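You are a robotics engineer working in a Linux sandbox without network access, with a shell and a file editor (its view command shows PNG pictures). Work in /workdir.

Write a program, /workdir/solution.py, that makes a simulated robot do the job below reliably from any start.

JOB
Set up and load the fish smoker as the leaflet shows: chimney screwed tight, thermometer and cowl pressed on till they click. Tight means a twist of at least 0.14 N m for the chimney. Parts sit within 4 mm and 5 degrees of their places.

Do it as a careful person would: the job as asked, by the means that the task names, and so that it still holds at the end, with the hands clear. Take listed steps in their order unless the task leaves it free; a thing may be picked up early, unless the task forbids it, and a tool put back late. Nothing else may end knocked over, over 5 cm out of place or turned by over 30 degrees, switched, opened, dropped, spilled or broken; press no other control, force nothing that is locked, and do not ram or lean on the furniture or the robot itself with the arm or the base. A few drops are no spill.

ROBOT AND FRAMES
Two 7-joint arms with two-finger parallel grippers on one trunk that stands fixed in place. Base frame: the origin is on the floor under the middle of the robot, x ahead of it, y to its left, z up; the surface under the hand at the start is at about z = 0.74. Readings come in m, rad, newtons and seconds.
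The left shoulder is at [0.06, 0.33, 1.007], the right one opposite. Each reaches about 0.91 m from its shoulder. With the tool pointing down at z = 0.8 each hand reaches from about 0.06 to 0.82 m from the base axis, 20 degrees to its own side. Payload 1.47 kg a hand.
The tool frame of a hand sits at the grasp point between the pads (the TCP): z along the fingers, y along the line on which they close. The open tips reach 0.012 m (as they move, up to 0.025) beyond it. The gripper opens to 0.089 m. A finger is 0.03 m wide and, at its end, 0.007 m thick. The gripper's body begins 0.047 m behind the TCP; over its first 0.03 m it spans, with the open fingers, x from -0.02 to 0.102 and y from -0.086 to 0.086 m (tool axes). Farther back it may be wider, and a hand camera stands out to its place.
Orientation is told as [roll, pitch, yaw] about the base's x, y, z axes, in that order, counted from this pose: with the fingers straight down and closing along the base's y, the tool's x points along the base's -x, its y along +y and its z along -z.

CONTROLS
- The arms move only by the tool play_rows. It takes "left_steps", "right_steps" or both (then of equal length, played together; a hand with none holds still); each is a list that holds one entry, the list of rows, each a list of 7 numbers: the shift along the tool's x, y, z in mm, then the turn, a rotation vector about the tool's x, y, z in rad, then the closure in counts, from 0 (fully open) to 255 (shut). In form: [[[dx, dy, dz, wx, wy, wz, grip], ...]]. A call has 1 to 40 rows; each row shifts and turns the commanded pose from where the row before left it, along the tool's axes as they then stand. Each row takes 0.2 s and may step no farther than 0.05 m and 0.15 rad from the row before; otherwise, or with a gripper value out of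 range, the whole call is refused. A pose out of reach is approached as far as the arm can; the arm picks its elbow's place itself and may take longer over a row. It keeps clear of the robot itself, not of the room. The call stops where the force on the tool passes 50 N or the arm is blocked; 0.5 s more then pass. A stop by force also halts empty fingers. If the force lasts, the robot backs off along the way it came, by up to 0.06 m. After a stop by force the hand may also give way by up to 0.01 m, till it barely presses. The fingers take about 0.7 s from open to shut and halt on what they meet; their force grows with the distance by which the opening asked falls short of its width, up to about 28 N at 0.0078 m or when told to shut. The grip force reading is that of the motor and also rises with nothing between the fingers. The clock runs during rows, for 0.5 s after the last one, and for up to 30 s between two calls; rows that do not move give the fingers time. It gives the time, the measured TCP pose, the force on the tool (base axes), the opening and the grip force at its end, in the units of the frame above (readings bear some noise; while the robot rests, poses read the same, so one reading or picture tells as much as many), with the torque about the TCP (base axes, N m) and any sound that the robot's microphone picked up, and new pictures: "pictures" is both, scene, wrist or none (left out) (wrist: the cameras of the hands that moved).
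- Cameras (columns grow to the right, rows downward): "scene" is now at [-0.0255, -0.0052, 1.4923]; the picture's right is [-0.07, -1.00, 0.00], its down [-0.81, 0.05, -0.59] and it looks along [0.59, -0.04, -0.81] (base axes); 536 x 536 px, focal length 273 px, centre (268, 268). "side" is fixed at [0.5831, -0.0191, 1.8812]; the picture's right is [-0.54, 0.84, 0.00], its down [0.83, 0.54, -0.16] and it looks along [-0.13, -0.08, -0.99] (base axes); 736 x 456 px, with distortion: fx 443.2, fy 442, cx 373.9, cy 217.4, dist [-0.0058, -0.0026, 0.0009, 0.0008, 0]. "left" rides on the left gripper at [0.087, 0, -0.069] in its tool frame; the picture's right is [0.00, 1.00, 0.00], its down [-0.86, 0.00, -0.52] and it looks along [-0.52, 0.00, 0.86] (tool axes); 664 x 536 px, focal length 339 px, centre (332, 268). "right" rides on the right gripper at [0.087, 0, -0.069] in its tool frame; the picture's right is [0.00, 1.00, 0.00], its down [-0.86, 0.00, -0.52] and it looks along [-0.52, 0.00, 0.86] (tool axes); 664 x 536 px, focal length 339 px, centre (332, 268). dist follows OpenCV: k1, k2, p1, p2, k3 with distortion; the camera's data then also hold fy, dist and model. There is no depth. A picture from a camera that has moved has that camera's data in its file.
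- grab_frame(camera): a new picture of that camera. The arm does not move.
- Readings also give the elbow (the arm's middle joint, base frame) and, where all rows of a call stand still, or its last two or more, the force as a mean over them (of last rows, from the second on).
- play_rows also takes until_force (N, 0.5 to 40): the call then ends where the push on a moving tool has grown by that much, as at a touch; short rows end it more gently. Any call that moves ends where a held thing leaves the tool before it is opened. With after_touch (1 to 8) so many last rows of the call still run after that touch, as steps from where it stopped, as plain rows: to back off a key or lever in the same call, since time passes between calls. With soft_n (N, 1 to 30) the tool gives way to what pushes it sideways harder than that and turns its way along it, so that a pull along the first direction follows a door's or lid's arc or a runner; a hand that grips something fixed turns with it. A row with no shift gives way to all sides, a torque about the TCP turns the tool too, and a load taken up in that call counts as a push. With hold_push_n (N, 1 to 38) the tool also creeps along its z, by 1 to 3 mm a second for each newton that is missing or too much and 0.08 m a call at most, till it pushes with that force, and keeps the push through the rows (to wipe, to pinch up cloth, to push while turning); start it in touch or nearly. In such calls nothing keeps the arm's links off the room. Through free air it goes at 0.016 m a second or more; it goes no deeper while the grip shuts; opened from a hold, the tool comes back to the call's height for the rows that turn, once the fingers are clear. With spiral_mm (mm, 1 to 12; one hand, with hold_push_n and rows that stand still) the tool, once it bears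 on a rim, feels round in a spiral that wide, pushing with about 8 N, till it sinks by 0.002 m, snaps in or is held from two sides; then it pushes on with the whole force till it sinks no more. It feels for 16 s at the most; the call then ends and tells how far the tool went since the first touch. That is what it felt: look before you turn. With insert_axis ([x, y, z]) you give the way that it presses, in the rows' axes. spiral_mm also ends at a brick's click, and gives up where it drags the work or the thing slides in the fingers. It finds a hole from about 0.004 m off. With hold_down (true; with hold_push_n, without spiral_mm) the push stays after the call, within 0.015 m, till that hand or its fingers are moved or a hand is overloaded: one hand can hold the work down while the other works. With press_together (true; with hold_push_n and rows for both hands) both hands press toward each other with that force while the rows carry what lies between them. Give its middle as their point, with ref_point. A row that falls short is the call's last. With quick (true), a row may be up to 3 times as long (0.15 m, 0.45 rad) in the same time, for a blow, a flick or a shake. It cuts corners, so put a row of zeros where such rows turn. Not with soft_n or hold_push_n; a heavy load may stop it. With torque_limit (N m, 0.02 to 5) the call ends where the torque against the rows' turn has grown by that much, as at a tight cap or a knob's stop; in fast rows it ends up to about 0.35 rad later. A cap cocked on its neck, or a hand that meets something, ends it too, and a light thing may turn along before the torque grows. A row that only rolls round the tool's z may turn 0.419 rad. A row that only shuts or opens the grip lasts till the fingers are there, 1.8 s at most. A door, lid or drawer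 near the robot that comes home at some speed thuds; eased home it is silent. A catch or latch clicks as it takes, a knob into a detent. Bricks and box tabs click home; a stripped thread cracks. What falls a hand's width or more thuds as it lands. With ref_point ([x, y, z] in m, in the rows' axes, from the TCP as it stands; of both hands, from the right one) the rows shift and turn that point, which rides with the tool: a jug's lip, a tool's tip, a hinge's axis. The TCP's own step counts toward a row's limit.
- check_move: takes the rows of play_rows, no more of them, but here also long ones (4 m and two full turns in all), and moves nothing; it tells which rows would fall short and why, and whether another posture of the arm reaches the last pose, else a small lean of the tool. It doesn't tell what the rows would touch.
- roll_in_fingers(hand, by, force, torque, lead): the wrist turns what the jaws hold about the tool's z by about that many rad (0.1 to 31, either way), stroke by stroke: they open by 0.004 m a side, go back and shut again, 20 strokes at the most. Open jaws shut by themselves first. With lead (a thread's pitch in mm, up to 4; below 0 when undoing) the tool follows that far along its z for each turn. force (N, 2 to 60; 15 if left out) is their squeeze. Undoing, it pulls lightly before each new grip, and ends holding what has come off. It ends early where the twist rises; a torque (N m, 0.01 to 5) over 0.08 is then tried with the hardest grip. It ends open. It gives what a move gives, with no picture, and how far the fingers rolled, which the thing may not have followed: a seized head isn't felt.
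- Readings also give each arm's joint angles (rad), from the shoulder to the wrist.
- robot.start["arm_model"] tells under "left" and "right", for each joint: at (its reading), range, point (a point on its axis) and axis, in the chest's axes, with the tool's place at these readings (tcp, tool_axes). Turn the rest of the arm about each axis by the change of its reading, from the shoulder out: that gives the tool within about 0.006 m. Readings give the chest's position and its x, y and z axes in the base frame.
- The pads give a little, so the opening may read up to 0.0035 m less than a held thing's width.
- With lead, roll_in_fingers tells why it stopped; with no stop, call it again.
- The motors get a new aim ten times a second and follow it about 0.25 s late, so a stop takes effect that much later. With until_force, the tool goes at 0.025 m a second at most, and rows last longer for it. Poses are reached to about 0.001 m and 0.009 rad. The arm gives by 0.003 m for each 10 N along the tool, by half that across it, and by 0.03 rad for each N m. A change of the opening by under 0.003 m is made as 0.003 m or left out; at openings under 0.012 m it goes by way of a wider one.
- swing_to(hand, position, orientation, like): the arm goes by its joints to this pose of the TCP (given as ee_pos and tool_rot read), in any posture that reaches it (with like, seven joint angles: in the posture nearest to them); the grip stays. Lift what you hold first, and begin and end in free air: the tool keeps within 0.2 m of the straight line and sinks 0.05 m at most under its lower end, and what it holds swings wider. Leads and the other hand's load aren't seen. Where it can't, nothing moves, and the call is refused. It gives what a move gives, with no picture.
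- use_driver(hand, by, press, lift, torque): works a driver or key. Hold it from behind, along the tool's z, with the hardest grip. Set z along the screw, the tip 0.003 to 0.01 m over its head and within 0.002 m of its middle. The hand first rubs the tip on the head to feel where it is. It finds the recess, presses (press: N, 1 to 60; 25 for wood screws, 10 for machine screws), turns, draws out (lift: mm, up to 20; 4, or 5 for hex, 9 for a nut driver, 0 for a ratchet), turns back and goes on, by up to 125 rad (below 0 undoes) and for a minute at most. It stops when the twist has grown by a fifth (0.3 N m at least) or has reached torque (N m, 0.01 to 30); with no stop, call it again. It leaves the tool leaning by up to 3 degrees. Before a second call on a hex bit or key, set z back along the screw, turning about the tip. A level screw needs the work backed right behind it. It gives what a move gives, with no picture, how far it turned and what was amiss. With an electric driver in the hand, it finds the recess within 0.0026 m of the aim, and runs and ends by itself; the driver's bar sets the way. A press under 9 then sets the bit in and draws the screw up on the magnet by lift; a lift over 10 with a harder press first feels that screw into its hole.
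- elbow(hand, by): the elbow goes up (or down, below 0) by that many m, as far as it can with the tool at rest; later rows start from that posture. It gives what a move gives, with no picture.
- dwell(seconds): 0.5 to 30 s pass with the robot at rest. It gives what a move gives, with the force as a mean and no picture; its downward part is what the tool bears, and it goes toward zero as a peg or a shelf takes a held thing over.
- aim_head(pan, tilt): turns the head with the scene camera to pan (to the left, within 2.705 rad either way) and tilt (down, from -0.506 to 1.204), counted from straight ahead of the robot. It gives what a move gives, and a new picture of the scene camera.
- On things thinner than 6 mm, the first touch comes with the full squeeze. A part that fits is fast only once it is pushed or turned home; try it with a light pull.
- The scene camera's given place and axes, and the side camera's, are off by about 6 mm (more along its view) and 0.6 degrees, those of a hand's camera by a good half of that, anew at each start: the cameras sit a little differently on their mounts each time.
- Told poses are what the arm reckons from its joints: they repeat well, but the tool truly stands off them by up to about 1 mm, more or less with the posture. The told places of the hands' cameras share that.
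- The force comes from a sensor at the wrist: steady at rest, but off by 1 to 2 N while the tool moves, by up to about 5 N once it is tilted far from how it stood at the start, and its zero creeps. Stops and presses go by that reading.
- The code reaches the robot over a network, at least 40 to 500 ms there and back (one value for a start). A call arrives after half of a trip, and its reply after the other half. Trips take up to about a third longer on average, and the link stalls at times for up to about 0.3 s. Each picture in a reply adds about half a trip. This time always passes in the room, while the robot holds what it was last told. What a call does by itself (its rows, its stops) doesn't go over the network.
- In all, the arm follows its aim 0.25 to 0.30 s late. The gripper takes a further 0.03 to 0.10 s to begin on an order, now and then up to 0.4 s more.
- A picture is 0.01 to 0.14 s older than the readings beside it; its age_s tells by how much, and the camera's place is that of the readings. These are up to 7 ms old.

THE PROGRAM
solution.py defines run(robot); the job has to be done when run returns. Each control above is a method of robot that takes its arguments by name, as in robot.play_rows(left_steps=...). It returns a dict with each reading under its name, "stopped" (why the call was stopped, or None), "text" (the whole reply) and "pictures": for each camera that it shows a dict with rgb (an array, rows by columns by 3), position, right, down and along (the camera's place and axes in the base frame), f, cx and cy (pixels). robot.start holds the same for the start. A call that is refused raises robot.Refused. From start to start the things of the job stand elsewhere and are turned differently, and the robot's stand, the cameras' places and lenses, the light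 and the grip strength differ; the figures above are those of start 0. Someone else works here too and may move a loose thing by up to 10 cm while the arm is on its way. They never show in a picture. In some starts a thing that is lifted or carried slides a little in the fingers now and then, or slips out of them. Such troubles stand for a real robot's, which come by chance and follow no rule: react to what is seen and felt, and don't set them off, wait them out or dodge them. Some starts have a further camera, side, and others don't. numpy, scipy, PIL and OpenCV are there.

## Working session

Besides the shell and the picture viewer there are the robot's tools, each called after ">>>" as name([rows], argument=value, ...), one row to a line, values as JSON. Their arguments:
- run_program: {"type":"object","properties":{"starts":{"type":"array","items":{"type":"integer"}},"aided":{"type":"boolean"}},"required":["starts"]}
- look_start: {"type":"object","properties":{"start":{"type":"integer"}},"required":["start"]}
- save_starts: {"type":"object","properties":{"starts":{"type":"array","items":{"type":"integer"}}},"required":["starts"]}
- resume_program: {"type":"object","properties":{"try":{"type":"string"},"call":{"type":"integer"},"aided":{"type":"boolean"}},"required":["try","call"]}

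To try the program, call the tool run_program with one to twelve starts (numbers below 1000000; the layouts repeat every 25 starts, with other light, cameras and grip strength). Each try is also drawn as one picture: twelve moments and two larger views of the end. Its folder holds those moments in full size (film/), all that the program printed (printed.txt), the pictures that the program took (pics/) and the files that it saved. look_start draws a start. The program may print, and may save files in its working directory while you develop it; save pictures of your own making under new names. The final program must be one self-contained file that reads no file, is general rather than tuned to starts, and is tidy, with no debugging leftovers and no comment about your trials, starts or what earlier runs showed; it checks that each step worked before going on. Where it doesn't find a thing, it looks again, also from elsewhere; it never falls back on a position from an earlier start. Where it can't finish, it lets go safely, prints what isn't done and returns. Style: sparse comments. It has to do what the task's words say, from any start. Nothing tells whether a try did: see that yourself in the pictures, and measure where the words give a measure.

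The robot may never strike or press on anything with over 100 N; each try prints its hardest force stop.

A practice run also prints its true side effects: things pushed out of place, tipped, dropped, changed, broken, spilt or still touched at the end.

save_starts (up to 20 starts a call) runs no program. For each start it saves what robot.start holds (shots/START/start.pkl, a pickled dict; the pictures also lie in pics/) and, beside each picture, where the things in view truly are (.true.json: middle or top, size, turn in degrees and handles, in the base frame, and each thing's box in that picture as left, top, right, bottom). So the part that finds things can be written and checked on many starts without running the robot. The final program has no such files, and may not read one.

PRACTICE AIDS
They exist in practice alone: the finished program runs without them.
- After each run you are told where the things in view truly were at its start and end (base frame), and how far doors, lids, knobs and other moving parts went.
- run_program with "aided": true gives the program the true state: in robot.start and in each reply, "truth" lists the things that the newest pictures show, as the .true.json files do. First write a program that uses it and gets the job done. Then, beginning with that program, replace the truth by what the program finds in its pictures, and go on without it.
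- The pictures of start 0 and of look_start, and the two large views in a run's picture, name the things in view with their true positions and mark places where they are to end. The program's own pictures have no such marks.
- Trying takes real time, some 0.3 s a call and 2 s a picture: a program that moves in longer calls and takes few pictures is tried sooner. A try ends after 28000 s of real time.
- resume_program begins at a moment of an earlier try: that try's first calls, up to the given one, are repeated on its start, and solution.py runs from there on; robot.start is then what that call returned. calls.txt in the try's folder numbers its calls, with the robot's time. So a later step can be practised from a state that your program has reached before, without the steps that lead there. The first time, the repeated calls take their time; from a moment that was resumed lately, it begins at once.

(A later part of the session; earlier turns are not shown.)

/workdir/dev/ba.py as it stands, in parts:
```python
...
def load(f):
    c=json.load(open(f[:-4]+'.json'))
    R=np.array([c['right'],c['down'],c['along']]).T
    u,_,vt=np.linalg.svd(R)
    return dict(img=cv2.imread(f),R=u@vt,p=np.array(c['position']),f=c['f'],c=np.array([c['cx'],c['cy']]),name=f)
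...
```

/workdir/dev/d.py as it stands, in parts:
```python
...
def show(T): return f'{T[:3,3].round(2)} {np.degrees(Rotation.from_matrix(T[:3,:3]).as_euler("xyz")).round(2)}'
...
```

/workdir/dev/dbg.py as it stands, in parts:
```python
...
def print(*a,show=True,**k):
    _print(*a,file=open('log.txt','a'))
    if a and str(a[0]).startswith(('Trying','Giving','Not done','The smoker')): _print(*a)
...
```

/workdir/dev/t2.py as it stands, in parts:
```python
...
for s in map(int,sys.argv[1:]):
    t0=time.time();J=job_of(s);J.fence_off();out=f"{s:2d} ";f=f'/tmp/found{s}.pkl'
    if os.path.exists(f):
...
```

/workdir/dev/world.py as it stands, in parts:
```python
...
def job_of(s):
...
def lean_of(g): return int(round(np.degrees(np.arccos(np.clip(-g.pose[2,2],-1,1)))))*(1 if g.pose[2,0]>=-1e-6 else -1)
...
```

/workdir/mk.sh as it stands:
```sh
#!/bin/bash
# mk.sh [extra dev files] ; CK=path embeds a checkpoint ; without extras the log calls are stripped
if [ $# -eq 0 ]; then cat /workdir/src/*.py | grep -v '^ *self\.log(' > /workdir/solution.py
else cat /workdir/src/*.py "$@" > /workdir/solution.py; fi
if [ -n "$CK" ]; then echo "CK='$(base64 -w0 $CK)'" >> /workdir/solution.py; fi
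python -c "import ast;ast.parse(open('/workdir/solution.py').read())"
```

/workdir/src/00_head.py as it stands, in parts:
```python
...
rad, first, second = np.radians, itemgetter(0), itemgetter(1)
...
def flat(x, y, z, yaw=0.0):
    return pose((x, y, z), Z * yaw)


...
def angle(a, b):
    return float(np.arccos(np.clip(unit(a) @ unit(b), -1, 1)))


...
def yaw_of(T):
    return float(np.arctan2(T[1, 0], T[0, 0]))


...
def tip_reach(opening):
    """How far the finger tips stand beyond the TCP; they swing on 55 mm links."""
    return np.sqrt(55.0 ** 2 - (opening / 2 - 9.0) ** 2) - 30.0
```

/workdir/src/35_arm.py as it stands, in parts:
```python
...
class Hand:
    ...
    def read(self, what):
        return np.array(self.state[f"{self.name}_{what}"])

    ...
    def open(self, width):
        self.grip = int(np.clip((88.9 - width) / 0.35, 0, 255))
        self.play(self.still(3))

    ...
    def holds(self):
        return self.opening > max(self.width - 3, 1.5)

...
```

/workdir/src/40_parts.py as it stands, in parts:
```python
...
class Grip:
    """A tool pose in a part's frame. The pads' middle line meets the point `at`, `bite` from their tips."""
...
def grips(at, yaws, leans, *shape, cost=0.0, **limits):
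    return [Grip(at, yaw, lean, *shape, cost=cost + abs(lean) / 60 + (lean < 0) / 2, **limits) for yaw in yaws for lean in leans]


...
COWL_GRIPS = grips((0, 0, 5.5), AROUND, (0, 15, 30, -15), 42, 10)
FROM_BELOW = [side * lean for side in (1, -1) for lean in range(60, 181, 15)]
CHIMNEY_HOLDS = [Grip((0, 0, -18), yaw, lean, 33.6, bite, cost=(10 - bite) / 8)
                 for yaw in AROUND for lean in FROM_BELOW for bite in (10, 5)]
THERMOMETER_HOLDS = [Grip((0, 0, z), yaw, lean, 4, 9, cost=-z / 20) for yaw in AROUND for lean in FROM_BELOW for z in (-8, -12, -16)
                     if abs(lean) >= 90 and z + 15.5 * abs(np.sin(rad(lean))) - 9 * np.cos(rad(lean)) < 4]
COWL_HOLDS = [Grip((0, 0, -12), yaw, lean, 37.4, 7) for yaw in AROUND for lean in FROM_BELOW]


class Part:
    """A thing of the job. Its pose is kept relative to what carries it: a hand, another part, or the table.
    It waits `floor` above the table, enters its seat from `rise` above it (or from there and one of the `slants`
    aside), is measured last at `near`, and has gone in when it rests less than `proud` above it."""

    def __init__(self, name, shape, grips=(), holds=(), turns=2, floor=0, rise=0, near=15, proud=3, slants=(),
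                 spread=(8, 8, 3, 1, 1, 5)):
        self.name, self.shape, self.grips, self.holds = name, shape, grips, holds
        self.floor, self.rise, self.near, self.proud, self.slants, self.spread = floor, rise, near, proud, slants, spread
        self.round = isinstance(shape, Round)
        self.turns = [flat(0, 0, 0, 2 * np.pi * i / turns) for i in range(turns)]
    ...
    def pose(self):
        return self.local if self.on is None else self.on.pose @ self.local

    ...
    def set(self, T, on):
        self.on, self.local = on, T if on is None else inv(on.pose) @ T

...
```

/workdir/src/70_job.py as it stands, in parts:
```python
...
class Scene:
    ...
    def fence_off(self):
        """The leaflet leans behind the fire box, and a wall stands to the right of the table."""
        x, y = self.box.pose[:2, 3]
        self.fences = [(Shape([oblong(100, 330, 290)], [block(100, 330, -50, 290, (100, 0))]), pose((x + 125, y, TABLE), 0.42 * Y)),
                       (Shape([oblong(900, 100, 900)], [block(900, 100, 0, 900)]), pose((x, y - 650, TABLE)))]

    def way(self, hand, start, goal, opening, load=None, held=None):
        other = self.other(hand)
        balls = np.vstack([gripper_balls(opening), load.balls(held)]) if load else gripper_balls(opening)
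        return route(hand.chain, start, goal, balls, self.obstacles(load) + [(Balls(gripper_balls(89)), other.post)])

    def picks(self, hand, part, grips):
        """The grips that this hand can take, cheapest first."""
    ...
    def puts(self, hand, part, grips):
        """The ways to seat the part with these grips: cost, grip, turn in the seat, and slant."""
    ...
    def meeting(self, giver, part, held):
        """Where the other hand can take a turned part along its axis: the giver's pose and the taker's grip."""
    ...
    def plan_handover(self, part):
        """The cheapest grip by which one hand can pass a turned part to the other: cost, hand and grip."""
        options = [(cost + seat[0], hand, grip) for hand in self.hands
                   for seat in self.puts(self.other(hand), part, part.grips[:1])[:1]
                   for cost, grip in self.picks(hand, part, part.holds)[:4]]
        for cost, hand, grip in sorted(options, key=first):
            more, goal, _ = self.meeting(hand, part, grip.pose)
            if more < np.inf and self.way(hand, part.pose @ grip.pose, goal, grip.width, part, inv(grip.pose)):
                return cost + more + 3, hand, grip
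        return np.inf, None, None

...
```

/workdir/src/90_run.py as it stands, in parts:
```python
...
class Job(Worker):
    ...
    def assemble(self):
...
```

```bash
cd /workdir/dev && cat > a4.py <<'E'
from world import *
Scene.log=lambda *a:None
s=int(sys.argv[1]);J=job_of(s);J.fence_off();f=f'/tmp/found{s}.pkl'
for p,T in zip(J.parts,pickle.load(open(f,'rb'))):
    if p is J.board: p.set(flat(*T[:2,3],740,yaw_of(T)),None)
    if p.round and T is not None:
        print(p.name,T[:3,3],T[:3,2],p.pose[:3,3],p.pose[:3,2])
        if norm(T[:3,3]-p.pose[:3,3])<10 and angle(p.pose[:3,2],Z)>0.2: p.set(pose(p.pose[:3,3],T[:3,:3]),None)
def go(P,b,pl):
    for p,q in zip(P,pl):
        p.base,p.place=b,q
        if p.name==sys.argv[2]:
            print(show(J.box.pose),show(J.board.pose))
            for h in J.hands:
                print(h.name,'direct',len(J.picks(h,p,p.grips)),'puts',[round(c[0],1) for c in J.puts(h,p,p.grips[:1])[:3]])
                for c,g in J.picks(h,p,p.holds)[:10]:
                    t0=time.time();m=J.meeting(h,p,g.pose)
                    print('  ',round(c,1),lean_of(g),g.bite,round(m[0],1),m[1] is not None and bool(J.way(h,p.pose@g.pose,m[1],g.width,p,inv(g.pose))),round(time.time()-t0,1))
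            sys.exit()
        p.set(p.seat,b);p.done=True
J.survey=lambda *a:None;J.fit_in=go;Job.assemble(J)
E
python a4.py 12 chimney; tail -1 /tmp/e.txt
```

```text
chimney [ 390.58 -161.    768.22] [-0.81 -0.58  0.03] [ 390. -161.  769.] [ 0.59 -0.81  0.02]
thermometer [351.   -55.47 780.51] [ 0.02  0.69 -0.73] [349. -35. 757.] [ 0.35 -0.56  0.75]
chimney cowl [ 379.11 -222.12  765.71] [-0.01 -0.01  1.  ] [ 378. -223.  766.] [0. 0. 1.]
[558. -89. 740.] [  0.   0. 176.] [ 374.59 -132.97  740.  ] [  0.    0.  -91.3]
left direct 0 puts [np.float64(0.1), np.float64(0.1), np.float64(0.1)]
   1.8 60 5 inf False 3.3
   2.0 60 5 inf False 3.4
   2.5 60 10 inf False 3.4
   2.6 60 10 inf False 3.5
   2.7 75 5 1.0 True 1.0
right direct 0 puts [np.float64(0.1), np.float64(0.1), np.float64(0.1)]
   4.1 75 5 1.8 False 0.9
   4.2 60 5 inf False 3.3
   4.8 60 10 inf False 3.2
24 |pa r1|pa NONE(relay)|pl l1|ch r0|sp l1|sp l1|sp l1|sp l0|sa l1|sa l1|li r1|ch r0 v3|th l11 v3 pl0|co r1 v3 pr0 14
```

```bash
cd /workdir/dev && cat > a5.py <<'E'
from world import *
J=job_of(10);J.fence_off();J.board.set(flat(400,-100,740,-np.pi/2),None)
for p in (J.chimney,J.thermometer,J.cowl):
    n=len(p.holds)//24;out=[]
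    for g in p.holds[:n]:
        out.append(f"{lean_of(g)}/{g.bite}/{(g.pose@pose(Z*(tip_reach(g.width)-g.bite)))[2,3]:.0f}:{J.meeting(J.hands[0],p,g.pose)[0]:.1f}")
    print(p.name,' '.join(out),flush=True)
E
python a5.py
```

```text
chimney 60/10/-18:inf 60/5/-18:inf 75/10/-18:0.6 75/5/-18:0.5 90/10/-18:0.4 90/5/-18:0.4 105/10/-18:0.4 105/5/-18:0.4 120/10/-18:0.6 120/5/-18:0.6 135/10/-18:0.8 135/5/-18:0.7 150/10/-18:0.9 150/5/-18:0.9 165/10/-18:1.2 165/5/-18:1.0 180/10/-18:1.4 180/5/-18:1.4 -60/10/-18:0.7 -60/5/-18:0.6 -75/10/-18:0.4 -75/5/-18:0.4 -90/10/-18:0.3 -90/5/-18:0.3 -105/10/-18:0.4 -105/5/-18:0.4 -120/10/-18:0.6 -120/5/-18:0.6 -135/10/-18:0.8 -135/5/-18:0.7 -150/10/-18:1.1 -150/5/-18:0.9 -165/10/-18:1.2 -165/5/-18:1.0 180/10/-18:1.4 180/5/-18:1.4
thermometer 90/9/-12:0.5 90/9/-16:0.4 105/9/-16:0.6 120/9/-16:0.7 135/9/-16:0.8 150/9/-12:1.0 150/9/-16:1.0 165/9/-12:1.3 165/9/-16:1.3 180/9/-8:1.7 180/9/-12:1.7 180/9/-16:1.7 -90/9/-12:0.5 -90/9/-16:0.4 -105/9/-16:0.6 -120/9/-16:0.7 -135/9/-16:0.8 -150/9/-12:1.0 -150/9/-16:1.0 -165/9/-12:1.3 -165/9/-16:1.3 180/9/-8:1.7 180/9/-12:1.7 180/9/-16:1.7
chimney cowl 60/7/-12:inf 75/7/-12:inf 90/7/-12:0.9 105/7/-12:0.9 120/7/-12:0.9 135/7/-12:0.9 150/7/-12:1.1 165/7/-12:1.4 180/7/-12:1.8 -60/7/-12:inf -75/7/-12:0.9 -90/7/-12:0.9 -105/7/-12:0.9 -120/7/-12:0.9 -135/7/-12:0.9 -150/7/-12:1.2 -165/7/-12:1.5 180/7/-12:1.8
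```

```bash
cd /workdir && cat > dev/sub.py <<'E'
def sub(f,a,b,n=1):
    f='/workdir/'+f;s=open(f).read();assert s.count(a)>=1,(f,a);open(f,'w').write(s.replace(a,b) if n==0 else s.replace(a,b,n))
E
python - <<'E'
exec(open('/workdir/dev/sub.py').read())
P='src/40_parts.py'
s=open('/workdir/'+P).read();a=s.index('FROM_BELOW =');b=s.index('\n\nclass Part')
open('/workdir/'+P,'w').write(s[:a]+'''CHIMNEY_HOLDS = [Grip((0, 0, -18), yaw, lean, 33.6, bite, cost=(10 - bite) / 8)
                 for yaw in AROUND for lean in range(75, 301, 15) for bite in (10, 5)]
THERMOMETER_HOLDS = [Grip((0, 0, z), yaw, lean, 4, 9, cost=-z / 20) for yaw in AROUND for lean in range(90, 271, 15)
                     for z in (-8, -12, -16) if z + 15.5 * abs(np.sin(rad(lean))) - 9 * np.cos(rad(lean)) < 4]
COWL_HOLDS = [Grip((0, 0, -12), yaw, lean, 37.4, 7) for yaw in AROUND for lean in range(90, 271, 15)]
'''+s[b:])
sub('src/70_job.py',"part.holds)[:4]]","part.holds)[:8]]")
E
./mk.sh dev/dbg.py
```

```text
(no output)
```

>>> run_program(starts=[51,52,53,55,56,57,58,59,63,66,68,74])

```text
start 51: the program ran to its end; ended at 498 s after 213 calls; force stops 0; side effects: none; picture: runs/024_start51/film.png
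truly, at the start (base frame, m): fire box middle [0.656, -0.205, 0.767], turned 10.0 degrees; drip plate middle [0.523, 0.17, 0.764], turned -94.0 degrees; smoke chamber middle [0.686, -0.482, 0.811], turned -87.0 degrees; wood chip pan middle [0.472, 0.038, 0.755], turned -94.0 degrees; wood chip pan middle [0.553, 0.033, 0.755], turned -94.0 degrees; sprat rod middle [0.691, 0.206, 0.81], turned -94.0 degrees; salmon rod middle [0.679, 0.043, 0.814], turned -94.0 degrees; sprat rod middle [0.688, 0.165, 0.81], turned -94.0 degrees; sprat rod middle [0.685, 0.125, 0.81], turned -94.0 degrees; salmon rod middle [0.677, 0.002, 0.814], turned -94.0 degrees; sprat rod middle [0.682, 0.084, 0.81], turned -94.0 degrees; smoker lid middle [0.515, -0.492, 0.764], turned -87.0 degrees; thermometer middle [0.428, -0.04, 0.752], turned 89.0 degrees; chimney middle [0.431, -0.184, 0.763], turned -122.0 degrees; chimney cowl middle [0.474, -0.265, 0.766], turned -88.0 degrees; rod stand middle [0.599, 0.11, 0.792], turned -94.0 degrees
truly, at the end (base frame, m): fire box middle [0.656, -0.205, 0.767], turned 10.0 degrees; drip plate middle [0.656, -0.205, 0.791], turned -170.0 degrees; smoke chamber middle [0.655, -0.202, 0.858], turned 11.0 degrees; wood chip pan middle [0.687, -0.2, 0.76], turned -170.0 degrees; wood chip pan middle [0.626, -0.21, 0.76], turned -170.0 degrees; sprat rod middle [0.691, 0.207, 0.81], turned -94.0 degrees; salmon rod middle [0.679, 0.043, 0.814], turned -94.0 degrees; sprat rod middle [0.688, 0.166, 0.81], turned -94.0 degrees; sprat rod middle [0.685, 0.125, 0.81], turned -94.0 degrees; salmon rod middle [0.676, 0.002, 0.814], turned -94.0 degrees; sprat rod middle [0.541, -0.081, 0.765], turned 96.0 degrees; smoker lid middle [0.515, -0.492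, 0.764], turned -87.0 degrees; thermometer middle [0.428, -0.04, 0.752], turned 90.0 degrees; chimney middle [0.431, -0.184, 0.763], turned -122.0 degrees; chimney cowl middle [0.474, -0.265, 0.766], turned -88.0 degrees; fittings holder middle [0.472, -0.197, 0.763], turned -88.0 degrees
Trying again: the sprat rod does not sit in the fingers as it should.
Trying again: the sprat rod is not where it was.
Trying again: the sprat rod is not where it was.
Trying again: the sprat rod is not where it was.
Trying again: the sprat rod is not where it was.
Giving up: the sprat rod does not get into its place.
Not done: sprat rod, sprat rod, sprat rod, sprat rod, salmon rod, salmon rod, smoker lid, chimney, thermometer, chimney cowl

start 52: the simulator could not run this start; take another

start 53: the program did not end by itself; ended at 678 s after 328 calls; force stops 0; side effects: none; picture: runs/024_start53/film.png
truly, at the start (base frame, m): fire box middle [0.639, -0.196, 0.767], turned -92.0 degrees; drip plate middle [0.496, 0.237, 0.766], turned 180.0 degrees; smoke chamber middle [0.683, -0.496, 0.811], turned -86.0 degrees; wood chip pan middle [0.485, 0.017, 0.755], turned -89.0 degrees; wood chip pan middle [0.567, 0.018, 0.755], turned -89.0 degrees; sprat rod middle [0.69, 0.202, 0.81], turned -89.0 degrees; salmon rod middle [0.692, 0.038, 0.814], turned -89.0 degrees; sprat rod middle [0.69, 0.161, 0.81], turned -89.0 degrees; sprat rod middle [0.691, 0.12, 0.81], turned -89.0 degrees; salmon rod middle [0.692, -0.003, 0.814], turned -89.0 degrees; sprat rod middle [0.691, 0.079, 0.81], turned -89.0 degrees; smoker lid middle [0.511, -0.507, 0.764], turned -86.0 degrees; thermometer middle [0.476, -0.122, 0.778], turned -90.0 degrees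; chimney middle [0.494, -0.197, 0.769], turned 115.0 degrees; chimney cowl middle [0.485, -0.305, 0.761], turned 82.0 degrees; fittings holder middle [0.476, -0.19, 0.763], turned -90.0 degrees
truly, at the end (base frame, m): fire box middle [0.639, -0.196, 0.767], turned -92.0 degrees; drip plate middle [0.639, -0.196, 0.791], turned 88.0 degrees; smoke chamber middle [0.638, -0.196, 0.852], turned -93.0 degrees; wood chip pan middle [0.637, -0.228, 0.76], turned -93.0 degrees; wood chip pan middle [0.641, -0.165, 0.76], turned -92.0 degrees; sprat rod middle [0.643, -0.117, 0.86], turned -92.0 degrees; salmon rod middle [0.641, -0.148, 0.864], turned -93.0 degrees; sprat rod middle [0.639, -0.18, 0.86], turned -93.0 degrees; sprat rod middle [0.639, -0.212, 0.86], turned -92.0 degrees; salmon rod middle [0.637, -0.244, 0.864], turned -93.0 degrees; sprat rod middle [0.635, -0.276, 0.86], turned -92.0 degrees; smoker lid middle [0.638, -0.196, 0.935], turned -92.0 degrees; thermometer middle [0.476, -0.122, 0.778], turned -90.0 degrees; chimney middle [0.494, -0.197, 0.769], turned 115.0 degrees; chimney cowl middle [0.485, -0.305, 0.761], turned 82.0 degrees; fittings holder middle [0.476, -0.19, 0.763], turned -90.0 degrees
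Trying again: the right hand was held up: stopped in row 5 (right hand): the held thing left the tool; the commanded pose is now the measured one.

start 55: the program did not end by itself; ended at 579 s after 288 calls; force stops 0; side effects: none; picture: runs/024_start55/film.png
truly, at the start (base frame, m): fire box middle [0.623, -0.04, 0.767], turned -90.0 degrees; drip plate middle [0.546, 0.342, 0.765], turned 54.0 degrees; smoke chamber middle [0.714, -0.37, 0.811], turned -91.0 degrees; wood chip pan middle [0.503, 0.193, 0.755], turned -91.0 degrees; wood chip pan middle [0.585, 0.191, 0.755], turned -91.0 degrees; sprat rod middle [0.714, 0.371, 0.81], turned -91.0 degrees; salmon rod middle [0.71, 0.207, 0.814], turned -91.0 degrees; sprat rod middle [0.713, 0.33, 0.81], turned -91.0 degrees; sprat rod middle [0.712, 0.289, 0.81], turned -91.0 degrees; salmon rod middle [0.709, 0.166, 0.814], turned -91.0 degrees; sprat rod middle [0.711, 0.248, 0.81], turned -91.0 degrees; smoker lid middle [0.542, -0.366, 0.764], turned -91.0 degrees; thermometer middle [0.496, 0.076, 0.757], turned 175.0 degrees; chimney middle [0.416, -0.01, 0.757], turned -14.0 degrees; chimney cowl middle [0.497, -0.108, 0.766], turned -32.0 degrees; fittings holder middle [0.474, -0.031, 0.763], turned -92.0 degrees
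truly, at the end (base frame, m): fire box middle [0.623, -0.04, 0.767], turned -90.0 degrees; drip plate middle [0.623, -0.04, 0.791], turned 90.0 degrees; smoke chamber middle [0.623, -0.04, 0.852], turned -90.0 degrees; wood chip pan middle [0.624, -0.071, 0.76], turned 90.0 degrees; wood chip pan middle [0.624, -0.009, 0.76], turned -90.0 degrees; sprat rod middle [0.623, 0.04, 0.86], turned -90.0 degrees; salmon rod middle [0.624, 0.007, 0.864], turned -90.0 degrees; sprat rod middle [0.624, -0.024, 0.86], turned -90.0 degrees; sprat rod middle [0.624, -0.057, 0.86], turned -90.0 degrees; salmon rod middle [0.623, -0.089, 0.864], turned -90.0 degrees; sprat rod middle [0.624, -0.121, 0.86], turned -90.0 degrees; smoker lid middle [0.623, -0.04, 0.935], turned -90.0 degrees; thermometer middle [0.496, 0.076, 0.757], turned 175.0 degrees; chimney middle [0.416, -0.01, 0.757], turned -14.0 degrees; chimney cowl middle [0.497, -0.108, 0.766], turned -32.0 degrees

start 56: the program did not end by itself; ended at 587 s after 285 calls; force stops 0; side effects: none; picture: runs/024_start56/film.png
truly, at the start (base frame, m): fire box middle [0.564, -0.114, 0.767], turned 180.0 degrees; drip plate middle [0.4, 0.213, 0.765], turned 30.0 degrees; smoke chamber middle [0.603, -0.46, 0.811], turned -90.0 degrees; wood chip pan middle [0.383, 0.08, 0.755], turned -88.0 degrees; wood chip pan middle [0.465, 0.083, 0.755], turned -88.0 degrees; sprat rod middle [0.583, 0.27, 0.81], turned -88.0 degrees; salmon rod middle [0.589, 0.106, 0.814], turned -88.0 degrees; sprat rod middle [0.585, 0.229, 0.81], turned -88.0 degrees; sprat rod middle [0.586, 0.188, 0.81], turned -88.0 degrees; salmon rod middle [0.59, 0.065, 0.814], turned -88.0 degrees; sprat rod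 middle [0.588, 0.147, 0.81], turned -88.0 degrees; smoker lid middle [0.431, -0.462, 0.764], turned -90.0 degrees; thermometer middle [0.353, -0.003, 0.767], turned 39.0 degrees; chimney middle [0.337, -0.138, 0.769], turned -72.0 degrees; chimney cowl middle [0.352, -0.208, 0.766], turned -88.0 degrees; blue tape gun middle [0.607, 0.761, 0.769], turned 7.0 degrees
truly, at the end (base frame, m): fire box middle [0.564, -0.114, 0.767], turned 180.0 degrees; drip plate middle [0.565, -0.114, 0.791], turned 0.0 degrees; smoke chamber middle [0.563, -0.114, 0.852], turned 179.0 degrees; wood chip pan middle [0.594, -0.114, 0.76], turned 180.0 degrees; wood chip pan middle [0.534, -0.115, 0.76], turned -1.0 degrees; sprat rod middle [0.484, -0.114, 0.86], turned 180.0 degrees; salmon rod middle [0.611, -0.115, 0.864], turned -1.0 degrees; sprat rod middle [0.547, -0.114, 0.86], turned 179.0 degrees; sprat rod middle [0.58, -0.114, 0.86], turned -1.0 degrees; salmon rod middle [0.515, -0.114, 0.864], turned -1.0 degrees; sprat rod middle [0.643, -0.116, 0.86], turned 0.0 degrees; smoker lid middle [0.564, -0.113, 0.935], turned 179.0 degrees; thermometer middle [0.353, -0.003, 0.767], turned 39.0 degrees; chimney middle [0.337, -0.138, 0.769], turned -72.0 degrees; chimney cowl middle [0.352, -0.208, 0.766], turned -88.0 degrees; fittings holder middle [0.35, -0.14, 0.763], turned -88.0 degrees

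start 57: the simulator could not run this start; take another

start 58: the program ran to its end; ended at 504 s after 245 calls; force stops 0; side effects: none; picture: runs/024_start58/film.png
truly, at the start (base frame, m): fire box middle [0.631, -0.087, 0.767], turned -83.0 degrees; drip plate middle [0.515, 0.346, 0.766], turned -79.0 degrees; smoke chamber middle [0.707, -0.368, 0.811], turned -89.0 degrees; wood chip pan middle [0.513, 0.165, 0.755], turned 166.0 degrees; wood chip pan middle [0.588, 0.169, 0.755], turned -174.0 degrees; sprat rod middle [0.72, 0.318, 0.81], turned -89.0 degrees; salmon rod middle [0.723, 0.154, 0.814], turned -89.0 degrees; sprat rod middle [0.721, 0.277, 0.81], turned -89.0 degrees; sprat rod middle [0.722, 0.236, 0.81], turned -89.0 degrees; salmon rod middle [0.724, 0.113, 0.814], turned -89.0 degrees; sprat rod middle [0.722, 0.195, 0.81], turned -89.0 degrees; smoker lid middle [0.535, -0.372, 0.764], turned -89.0 degrees; thermometer middle [0.439, 0.009, 0.762], turned -20.0 degrees; chimney middle [0.449, -0.105, 0.769], turned -157.0 degrees; chimney cowl middle [0.482, -0.186, 0.766], turned -164.0 degrees; fittings holder middle [0.474, -0.095, 0.763], turned -86.0 degrees
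truly, at the end (base frame, m): fire box middle [0.631, -0.087, 0.767], turned -83.0 degrees; drip plate middle [0.631, -0.085, 0.791], turned 97.0 degrees; smoke chamber middle [0.631, -0.086, 0.852], turned -83.0 degrees; wood chip pan middle [0.635, -0.118, 0.76], turned 97.0 degrees; wood chip pan middle [0.627, -0.055, 0.76], turned 97.0 degrees; sprat rod middle [0.72, 0.318, 0.81], turned -89.0 degrees; salmon rod middle [0.723, 0.154, 0.814], turned -89.0 degrees; sprat rod middle [0.721, 0.277, 0.81], turned -89.0 degrees; sprat rod middle [0.722, 0.236, 0.81], turned -89.0 degrees; salmon rod middle [0.725, 0.113, 0.814], turned -89.0 degrees; sprat rod middle [0.718, 0.198, 0.816], turned -90.0 degrees; smoker lid middle [0.535, -0.372, 0.764], turned -89.0 degrees; thermometer middle [0.439, 0.009, 0.762], turned -20.0 degrees; chimney middle [0.449, -0.105, 0.769], turned -157.0 degrees; chimney cowl middle [0.482, -0.186, 0.766], turned -164.0 degrees
Trying again: the fingers met something at the wood chip pan.
Trying again: the left hand was held up: stopped in row 6 (left hand): the held thing left the tool; the commanded pose is now the measured one.
Trying again: the sprat rod is not where it was.
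Trying again: the sprat rod is not where it was.
Trying again: the sprat rod is not where it was.
Trying again: the sprat rod is not where it was.
Giving up: the sprat rod does not get into its place.
Not done: sprat rod, sprat rod, sprat rod, sprat rod, salmon rod, salmon rod, smoker lid, chimney, thermometer, chimney cowl

start 59: the simulator could not run this start; take another

start 63: the program ran to its end; ended at 1157 s after 464 calls; force stops 0; side effects: none; picture: runs/024_start63/film.png
truly, at the start (base frame, m): fire box middle [0.623, -0.04, 0.767], turned -90.0 degrees; drip plate middle [0.466, 0.329, 0.766], turned 86.0 degrees; smoke chamber middle [0.7, -0.349, 0.811], turned -81.0 degrees; wood chip pan middle [0.483, 0.165, 0.755], turned -89.0 degrees; wood chip pan middle [0.565, 0.167, 0.755], turned -89.0 degrees; sprat rod middle [0.686, 0.352, 0.81], turned -89.0 degrees; salmon rod middle [0.69, 0.188, 0.814], turned -89.0 degrees; sprat rod middle [0.687, 0.311, 0.81], turned -89.0 degrees; sprat rod middle [0.688, 0.27, 0.81], turned -89.0 degrees; salmon rod middle [0.691, 0.147, 0.814], turned -89.0 degrees; sprat rod middle [0.689, 0.229, 0.81], turned -89.0 degrees; smoker lid middle [0.53, -0.378, 0.764], turned -81.0 degrees; thermometer middle [0.476, 0.087, 0.759], turned -94.0 degrees; chimney middle [0.482, -0.048, 0.769], turned 6.0 degrees; chimney cowl middle [0.471, -0.124, 0.766], turned 7.0 degrees; fittings holder middle [0.462, -0.054, 0.763], turned -93.0 degrees
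truly, at the end (base frame, m): fire box middle [0.623, -0.04, 0.767], turned -90.0 degrees; drip plate middle [0.624, -0.04, 0.791], turned 90.0 degrees; smoke chamber middle [0.623, -0.039, 0.852], turned -90.0 degrees; wood chip pan middle [0.623, -0.071, 0.76], turned 89.0 degrees; wood chip pan middle [0.624, -0.009, 0.76], turned -90.0 degrees; sprat rod middle [0.623, -0.024, 0.86], turned -90.0 degrees; salmon rod middle [0.624, -0.087, 0.864], turned -90.0 degrees; sprat rod middle [0.624, -0.055, 0.86], turned -90.0 degrees; sprat rod middle [0.624, 0.041, 0.86], turned -90.0 degrees; salmon rod middle [0.624, 0.008, 0.864], turned -90.0 degrees; sprat rod middle [0.623, -0.119, 0.86], turned -90.0 degrees; smoker lid middle [0.623, -0.039, 0.935], turned -90.0 degrees; thermometer middle [0.624, 0.025, 0.928], turned 6.0 degrees; chimney middle [0.622, -0.107, 0.95], turned 94.0 degrees; chimney cowl middle [0.622, -0.107, 0.981], turned 127.0 degrees
Trying again: the left hand was held up: out of reach.
The smoker is set up and loaded.

start 66: the simulator could not run this start; take another

start 68: the simulator could not run this start; take another

start 74: the program ran to its end; ended at 1204 s after 508 calls; force stops 0; side effects: none; picture: runs/024_start74/film.png
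truly, at the start (base frame, m): fire box middle [0.585, -0.027, 0.767], turned -91.0 degrees; drip plate middle [0.469, 0.349, 0.766], turned -146.0 degrees; smoke chamber middle [0.641, -0.338, 0.811], turned -89.0 degrees; wood chip pan middle [0.449, 0.152, 0.755], turned 7.0 degrees; wood chip pan middle [0.523, 0.177, 0.755], turned -90.0 degrees; sprat rod middle [0.647, 0.36, 0.81], turned -90.0 degrees; salmon rod middle [0.648, 0.196, 0.814], turned -90.0 degrees; sprat rod middle [0.647, 0.319, 0.81], turned -90.0 degrees; sprat rod middle [0.647, 0.278, 0.81], turned -90.0 degrees; salmon rod middle [0.648, 0.155, 0.814], turned -90.0 degrees; sprat rod middle [0.648, 0.237, 0.81], turned -90.0 degrees; smoker lid middle [0.469, -0.342, 0.764], turned -89.0 degrees; thermometer middle [0.472, 0.104, 0.752], turned 129.0 degrees; chimney middle [0.418, -0.046, 0.778], turned -99.0 degrees; chimney cowl middle [0.432, -0.115, 0.766], turned -81.0 degrees; fittings holder middle [0.418, -0.046, 0.763], turned -99.0 degrees
truly, at the end (base frame, m): fire box middle [0.585, -0.027, 0.767], turned -91.0 degrees; drip plate middle [0.586, -0.028, 0.791], turned -91.0 degrees; smoke chamber middle [0.586, -0.028, 0.852], turned -91.0 degrees; wood chip pan middle [0.585, -0.059, 0.76], turned 89.0 degrees; wood chip pan middle [0.586, 0.003, 0.76], turned -92.0 degrees; sprat rod middle [0.584, -0.109, 0.86], turned -91.0 degrees; salmon rod middle [0.584, -0.077, 0.864], turned -91.0 degrees; sprat rod middle [0.587, -0.044, 0.86], turned -91.0 degrees; sprat rod middle [0.587, -0.012, 0.86], turned -92.0 degrees; salmon rod middle [0.588, 0.02, 0.864], turned -92.0 degrees; sprat rod middle [0.587, 0.052, 0.86], turned -92.0 degrees; smoker lid middle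 [0.585, -0.029, 0.935], turned -91.0 degrees; thermometer middle [0.587, 0.035, 0.928], turned -163.0 degrees; chimney middle [0.584, -0.097, 0.95], turned 145.0 degrees; chimney cowl middle [0.584, -0.097, 0.981], turned -112.0 degrees; smoker tray middle [0.554, -0.34, 0.746], turned -89.0 degrees
Trying again: the fingers met something at the wood chip pan.
Trying again: the fingers met something at the wood chip pan.
Trying again: the thermometer does not go down into its place.
The smoker is set up and loaded.
```

```bash
cd /workdir && ls runs | tail -14; for s in 53 55 56; do echo == $s; tail -n 3 runs/024_start$s/log.txt | cut -c1-160; tail -n 5 runs/024_start$s/printed.txt| cut -c1-200; tail -n 2 runs/024_start$s/calls.txt | cut -c1-200; done; for s in 52 57 59; do ls runs/024_start$s | head -3;  tail -n 2 runs/024_start$s/log.txt; done; free -m; df -h /workdir | tail -1; du -sh runs; cat /sys/fs/cgroup/memory.max /sys/fs/cgroup/memory.events 2>/dev/null; nproc
```

```text
023_start37
023_start50
024_start51
024_start52
024_start53
024_start55
024_start56
024_start57
024_start58
024_start59
024_start63
024_start66
024_start68
024_start74
== 53
647/322 72 fit board [ 0.1 -0.1 -0.2 -0.7 -0.2  0.1] 0.54
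678/328 73 study cowl (array([ 485.1, -303.8,  759.3]), [0.01, -0.42, 0.91]) 0.82
678/328 74 fit board [-2.1 -0.3 -0.4  0.3  0.   0. ] 0.6
Trying again: the right hand was held up: stopped in row 5 (right hand): the held thing left the tool; the commanded pose is now the measured one.
327 678.0 s play_rows
328 678.1 s grab_frame
== 55
510/280 locate board (array([474.7, -31.2, 736.4]), -92) 0.67
560/287 68 study chimney (array([415.7, -10. , 755.8]), [-0.28, -0.96, 0.01]) 0.53
560/287 69 fit board [ 0.6 -0.9 -1.5 -0.4  0.3  0. ] 0.52
287 560.4 s grab_frame
288 579.0 s play_rows
== 56
478/270 locate board (array([ 349.2, -139.4,  743.2]), -89) 0.66
530/277 66 study chimney (array([ 336.8, -137.5,  769. ]), [-0.95, -0.3, 0.03]) 0.59
530/277 67 fit board [ 0.7  1.2 -0.4 -0.2  0.1  0.6] 0.44
284 586.7 s play_rows
285 586.8 s grab_frame
ck_018_survey.pkl
ck_046_survey.pkl
ck_067_wood_chip_pan.pkl
Trying again: the smoke chamber is nowhere to be seen.
858/461 locate chamber (array([ 570.2, -630.2,  791.5]), -179) 0.2
ck_017_survey.pkl
ck_043_survey.pkl
ck_064_wood_chip_pan.pkl
721/341 73 study cowl (array([ 522.8, -206. ,  764.3]), [0.0, -0.0, 1.0]) 0.74
721/341 74 fit board [ 0.1  0.  -0.6 -0.3 -0.  -0.2] 0.55
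ck_018_survey.pkl
ck_047_wood_chip_pan.pkl
ck_070_wood_chip_pan.pkl
762/305 71 study thermometer (array([431.1,  47.2, 759.7]), [-0.0, 0.01, -1.0]) 0.67
762/305 72 fit board [ 0.4  0.4 -0.1  0.3  0.2  0.1] 0.59
               total        used        free      shared  buff/cache   available
Mem:            3984         373        3517          13         321        3611
Swap:              0           0           0
/dev/vda        252G  4.5G   77G   6% /
2.8G	runs
2
```

```bash
dmesg 2>/dev/null | grep -i -E "oom|killed" | tail -8; cd /workdir; for s in 52 57 59 66 68; do echo == $s; grep -E "Trying|Giving" runs/024_start$s/log.txt | cut -c1-150; tail -n 1 runs/024_start$s/log.txt| cut -c1-150; done
```

```text
== 52
Trying again: the fingers met something at the wood chip pan.
Trying again: the smoke chamber sits 8.6 mm and 1.5 degrees off.
Trying again: the smoker lid sits 4.5 mm and 1.3 degrees off.
Trying again: the smoke chamber is nowhere to be seen.
Trying again: the smoke chamber is nowhere to be seen.
858/461 locate chamber (array([ 570.2, -630.2,  791.5]), -179) 0.2
== 57
Trying again: the fingers met something at the wood chip pan.
721/341 74 fit board [ 0.1  0.  -0.6 -0.3 -0.  -0.2] 0.55
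== 59
762/305 72 fit board [ 0.4  0.4 -0.1  0.3  0.2  0.1] 0.59
== 66
Trying again: the right hand was held up: stopped in row 8 (right hand): the held thing left the tool; the commanded pose is now the measured one.
694/344 75 fit board [ 0.6 -2.9 -2.6 -0.1  0.8 -0.3] 0.53
== 68
Trying again: the right hand was held up: stopped in row 4 (right hand): the held thing left the tool; the commanded pose is now the measured one.
744/333 70 study chimney (array([422.2, -38.4, 755.2]), [-1.0, 0.01, 0.02]) 0.19
```

```bash
cd /workdir; cut -c1-150 runs/024_start52/log.txt | head -70
```

```text
37/18 locate box (array([ 603.1, -193.9,  739.4]), -96) 0.5
37/18 locate rod (array([642.6, 111. , 737.2]), -87) 0.47
37/18 locate board (array([ 433.7, -175.9,  742.1]), -87) 0.6
37/18 locate pan (array([526.7,  39.3, 745.5]), 97) 0.65
37/18 locate pan (array([442.5,  18. , 747.6]), 93) 0.63
37/18 locate plate (array([467. , 179.9, 746. ]), -106) 0.52
37/18 locate chamber (array([ 648.2, -476.4,  742.1]), -89) 0.49
37/18 locate lid (array([ 475.6, -477. ,  742.1]), -89) 0.61
63/25 1 fit pan [-0.1 -3.5 -4.7 -0.2 -0.5 -0.1] 0.62
Trying again: the fingers met something at the wood chip pan.
100/46 locate box (array([ 602.9, -193.9,  738.9]), -96) 0.51
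100/46 locate rod (array([642.8, 111.4, 737.3]), -87) 0.46
100/46 locate board (array([ 433.4, -175.9,  742.3]), -87) 0.63
100/46 locate pan (array([515.5,  12.8, 745.1]), -83) 0.64
100/46 locate pan (array([442. ,  18.4, 747.9]), 93) 0.63
100/46 locate plate (array([466.9, 179.6, 745.6]), -106) 0.52
100/46 locate chamber (array([ 648.6, -476.3,  741.3]), -89) 0.47
100/46 locate lid (array([ 475.6, -477. ,  740.9]), -89) 0.59
117/51 2 fit pan [ 0.6  0.3 -3.8  1.6 -2.4  0.2] 0.6
126/56 grip pan right 50.0 27.7 short 0.2 lean 14 [ 0.2 -0.4  0.2] [ 0.   0.6  0.7  2.  -0.9  0.6  1.2]
129/58 3 held pan [-0.  -2.2  3.  -0.2  0.1 -0.2] 0.75
129/58 4 fit box [ 0.9  1.9 -1.1 -0.4  0.4 -0.2] 0.68
131/60 5 held pan [-0.  -0.   0.   0.1  0.  -0. ] 0.81
131/60 6 fit box [ 0.2 -0.  -1.3 -0.5  0.4 -0. ] 0.62
136/62 down pan [0.  0.7 1.3] [-0.1 -0.2  1. ] stopped in row 15 (right hand): the forc
141/67 7 fit pan [0.2 0.1 0.3 0.2 0.4 0.1] 0.64
141/67 misfit pan [1.9 0.5] set()
149/72 8 fit pan [ 0.8 -3.1 -3.1  0.1 -1.3 -0.6] 0.57
170/79 grip pan right 60.0 27.5 short 0.6 lean 2 [ 0.2 -0.3  0. ] [ 0.3  0.5  0.5  2.  -0.3  0.7 -0.7]
173/81 9 held pan [-1.3 -0.  -3.7  0.   3.  -0.1] 0.76
173/81 10 fit box [ 1.7  0.9 -1.1 -0.2 -0.4 -0. ] 0.72
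175/83 11 held pan [ 0.   0.1  0.   0.1 -0.  -0.1] 0.77
175/83 12 fit box [-0.   0.  -1.1 -0.2 -0.4  0. ] 0.66
180/85 down pan [0.4 0.3 0.3] [ 0.3 -0.5  0.5] stopped in row 15 (right hand): the forc
185/90 13 fit pan [ 0.8  0.3  0.8 -0.1 -0.8  0.1] 0.58
185/90 misfit pan [1.5 0.5] set()
192/95 14 fit plate [ 0.2  4.3  2.5  1.3 -2.1 -0. ] 0.57
201/100 grip plate right 8.0 27.4 short 0.1 lean 0 [0.2 0.2 0.2] [ 0.6  0.9  0.4  1.3 -0.3  1.  -0.2]
206/102 15 held plate [-0.7 -0.   3.2 -0.2  0.7 -0.4] 0.59
206/102 16 fit box [-0.4 -0.  -0.7 -0.1 -0.3 -0.1] 0.69
207/104 17 held plate [-0.  0.  0. -0.  0.  0.] 0.61
207/104 18 fit box [-0.1  0.  -0.7 -0.1 -0.4  0. ] 0.62
212/106 down plate [ 0.8 -0.6  0.9] [-0.7 -0.1  0.9] stopped in row 15 (right hand): the forc
217/111 19 fit plate [-0.3 -0.2  0.1  1.3  0.1  0.1] 0.55
217/111 misfit plate [1.2 1.1] set()
227/116 20 fit chamber [ 0.3  3.5  1.4  0.4  0.5 -0.2] 0.52
236/121 grip chamber right 2.9 25.2 short 1.0 lean 1 [-0.3 -0.1  0.6] [-0.1  0.3 -0.1  1.9  0.1  0.9  1.2]
239/123 21 held chamber [-0.2  1.2 -7.8  0.5  0.  -0. ] 0.37
239/123 22 fit box [-1.4 -0.   1.3  0.4 -0.5 -0.5] 0.55
241/125 23 held chamber [-1.4  0.1 -0.6 -0.   0.5  0. ] 0.34
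241/125 24 fit box [ 0.   0.3  0.9  0.8 -0.5  0. ] 0.48
246/127 down chamber [ 1.   1.4 -5.9] [ 2.9 -0.6 -4.9] 
251/132 25 fit chamber [-0.9  2.7 -1.1  0.7  0.8 -0.4] 0.42
251/132 misfit chamber [8.6 1.5] set()
Trying again: the smoke chamber sits 8.6 mm and 1.5 degrees off.
280/149 locate plate (array([ 604.7, -194. ,  777.8]), 83) 0.44
280/149 locate rod (array([644.9, 111.7, 734.8]), -86) 0.55
280/149 locate board (array([ 433.8, -176.1,  741.6]), -87) 0.62
280/149 locate chamber (array([ 603.4, -194.3,  783.2]), -97) 0.43
280/149 locate lid (array([ 475.6, -476.9,  741.7]), -89) 0.55
302/155 26 fit chamber [-0.4  3.1  1.   0.8  0.3 -0.4] 0.49
311/160 grip chamber right 2.9 25.4 short -0.6 lean 1 [-0.5  0.2  0.2] [-0.3  0.7  0.7  1.4 -0.4  1.2  2.1]
313/162 27 held chamber [-1.2  2.6 -3.3  1.3  0.2 -0.4] 0.53
313/162 28 fit box [-1.5  1.1 -1.4  0.3  0.3  0.4] 0.52
315/164 29 held chamber [ 0.6  0.5  0.5  0.2 -0.3  0.1] 0.44
315/164 30 fit box [ 0.  -0.2 -1.5  0.4  0.4  0. ] 0.54
320/166 down chamber [ 0.2  0.4 -0. ] [ 0.  -0.5 -4.7] stopped in row 15 (right hand): the forc
324/171 31 fit chamber [-0.7  0.4  0.1 -0.   0.1  0.1] 0.46
324/171 misfit chamber [1.2 0.2] set()
341/177 32 fit sprat [ 0.5  1.5 -2.5 -0.8  0.1  0.2] 0.59
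```

```bash
cd /workdir; grep -n -B12 -A12 "lid sits" runs/024_start52/log.txt | cut -c1-150; echo; grep -B14 -A9 "Trying" runs/024_start51/log.txt | cut -c1-150 | head -34
```

```text
130-570/324 72 held lid [-0.2  0.   0.  -0.1  0.5 -0. ] 0.44
131-574/326 down lid [0.5 0.6 3.5] [ 0.1 -0.4 -1.4] stopped in row 14 (right hand): the forc
132-576/328 73 held lid [ 0.  -0.1 -0.1 -0.1  0.  -0. ] 0.44
133-580/330 down lid [0.2 0.7 5.3] [-0.8 -0.6  0.5] stopped in row 11 (right hand): the forc
134-581/332 74 held lid [ 0.1 -0.  -0.   0.  -0.2  0. ] 0.45
135-585/334 down lid [-0.1 -0.8  4. ] [-0.2 -0.3 -3. ] stopped in row 12 (right hand): the forc
136-586/336 75 held lid [ 0.1 -0.2  0.1 -0.8 -0.1  0.1] 0.46
137-591/338 down lid [ 0.2 -0.5  3.1] [ 0.7  0.2 -1. ] stopped in row 13 (right hand): the forc
138-592/340 76 held lid [ 0.3 -0.2 -0.1 -0.2 -0.5 -0.1] 0.44
139-597/342 down lid [ 0.4 -0.3  3. ] [ 0.5 -0.7 -1.7] stopped in row 14 (right hand): the forc
140-602/347 77 fit lid [-1.5 -0.8 -0.3 -0.4  0.6  0.6] 0.59
141-602/347 misfit lid [4.5 1.3] set()
142:Trying again: the smoker lid sits 4.5 mm and 1.3 degrees off.
143-630/363 locate chamber (array([ 573.6, -630.3,  791.4]), -179) 0.19
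144-630/363 locate rod (array([326.2,  97.1, 737.1]), 92) 0.34
145-630/363 locate board (array([ 433.8, -175.8,  741.8]), -87) 0.59
146-630/363 locate lid (array([ 605.5, -190. ,  916.6]), -96) 0.54
147-698/379 locate chamber (array([ 467.4, -431.1,  784.5]), 91) 0.19
148-728/395 locate chamber (array([509.2, 105.9, 787.5]), 94) 0.17
149-Trying again: the smoke chamber is nowhere to be seen.
150-758/411 locate chamber (array([ 533.2, -629.7,  792.5]), 1) 0.19
151-758/411 locate rod (array([326.7,  95. , 737.4]), 93) 0.34
152-758/411 locate board (array([ 433.1, -176.3,  741.7]), -87) 0.6
153-758/411 locate lid (array([ 605.6, -190. ,  916. ]), -96) 0.52
154-799/429 locate chamber (array([ 602.1, -192.4,  784.6]), -96) 0.18

201/91 grip chamber right 2.7 26.2 short 0.2 lean 0 [0.1 0.4 0.1] [-0.4  0.4  0.1  1.7 -0.1  1.   1.3]
206/93 20 held chamber [ 1.   2.6 -1.9  1.2 -0.2  0.1] 0.59
206/93 21 fit box [-2.9  0.4 -1.1  0.1  0.6 -0.5] 0.69
209/95 22 held chamber [0.  0.1 0.  0.1 0.  0. ] 0.51
209/95 23 fit box [-0.  -0.3 -1.4 -0.2  0.6  0. ] 0.54
214/97 down chamber [1.  0.8 8.5] [ 0.5  0.5 -3.5] stopped in row 9 (right hand): the force
216/99 24 held chamber [-0.3 -0.   0.  -0.   0.2 -0. ] 0.5
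216/99 25 fit box [ 2.7 -0.1 -1.2  0.1  0.2  0.6] 0.67
222/101 down chamber [ 0.3 -0.2 -0. ] [-0.4  0.6 -4. ] stopped in row 16 (right hand): the forc
228/106 26 fit chamber [-0.2  0.4  0.   0.1 -0.  -0.1] 0.56
228/106 misfit chamber [1.  0.3] set()
242/111 27 fit sprat [ 2.  -2.3 -1.3  0.2  1.  -0.1] 0.73
253/116 grip sprat right 6.1 27.8 short 1.0 lean 15 [0.  0.2 0. ] [ 0.5  1.   0.4  1.  -0.5  1.1  0.9]
259/119 28 held sprat [ 0.  -0.6 -1.4 -1.3 -0.1 -0.3] 0.3
Trying again: the sprat rod does not sit in the fingers as it should.
301/139 locate chamber (array([ 655.9, -202.7,  787.1]), -169) 0.43
301/139 locate rod (array([687.3, 105.9, 739. ]), -94) 0.56
301/139 locate board (array([ 473.9, -197.6,  735.1]), -88) 0.68
301/139 locate lid (array([ 515.9, -492.4,  743. ]), -87) 0.62
323/145 29 fit sprat [ 7.8 -4.1  1.6  0.3 -0.2  1.7] 0.24
Trying again: the sprat rod is not where it was.
363/163 locate chamber (array([ 656.2, -202.5,  787.2]), -169) 0.45
363/163 locate rod (array([687.4, 105.7, 738.8]), -94) 0.54
363/163 locate board (array([ 473.5, -197.5,  735.3]), -88) 0.7
363/163 locate lid (array([ 515.6, -492.3,  742.7]), -87) 0.6
384/169 30 fit sprat [ 6.1 -3.5  3.3  0.1 -1.6  2.4] 0.23
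Trying again: the sprat rod is not where it was.
419/185 locate chamber (array([ 655.9, -202.9,  787.1]), -169) 0.43
419/185 locate rod (array([687.3, 106.3, 738.8]), -94) 0.55
419/185 locate board (array([ 473.6, -197.6,  735.6]), -88) 0.68
419/185 locate lid (array([ 515.8, -492.4,  743. ]), -87) 0.62
437/190 31 fit sprat [ 6.7 -4.1  2.9  0.1 -1.1  2.1] 0.23
Trying again: the sprat rod is not where it was.
471/206 locate chamber (array([ 656.4, -202.2,  787.4]), -169) 0.44
```

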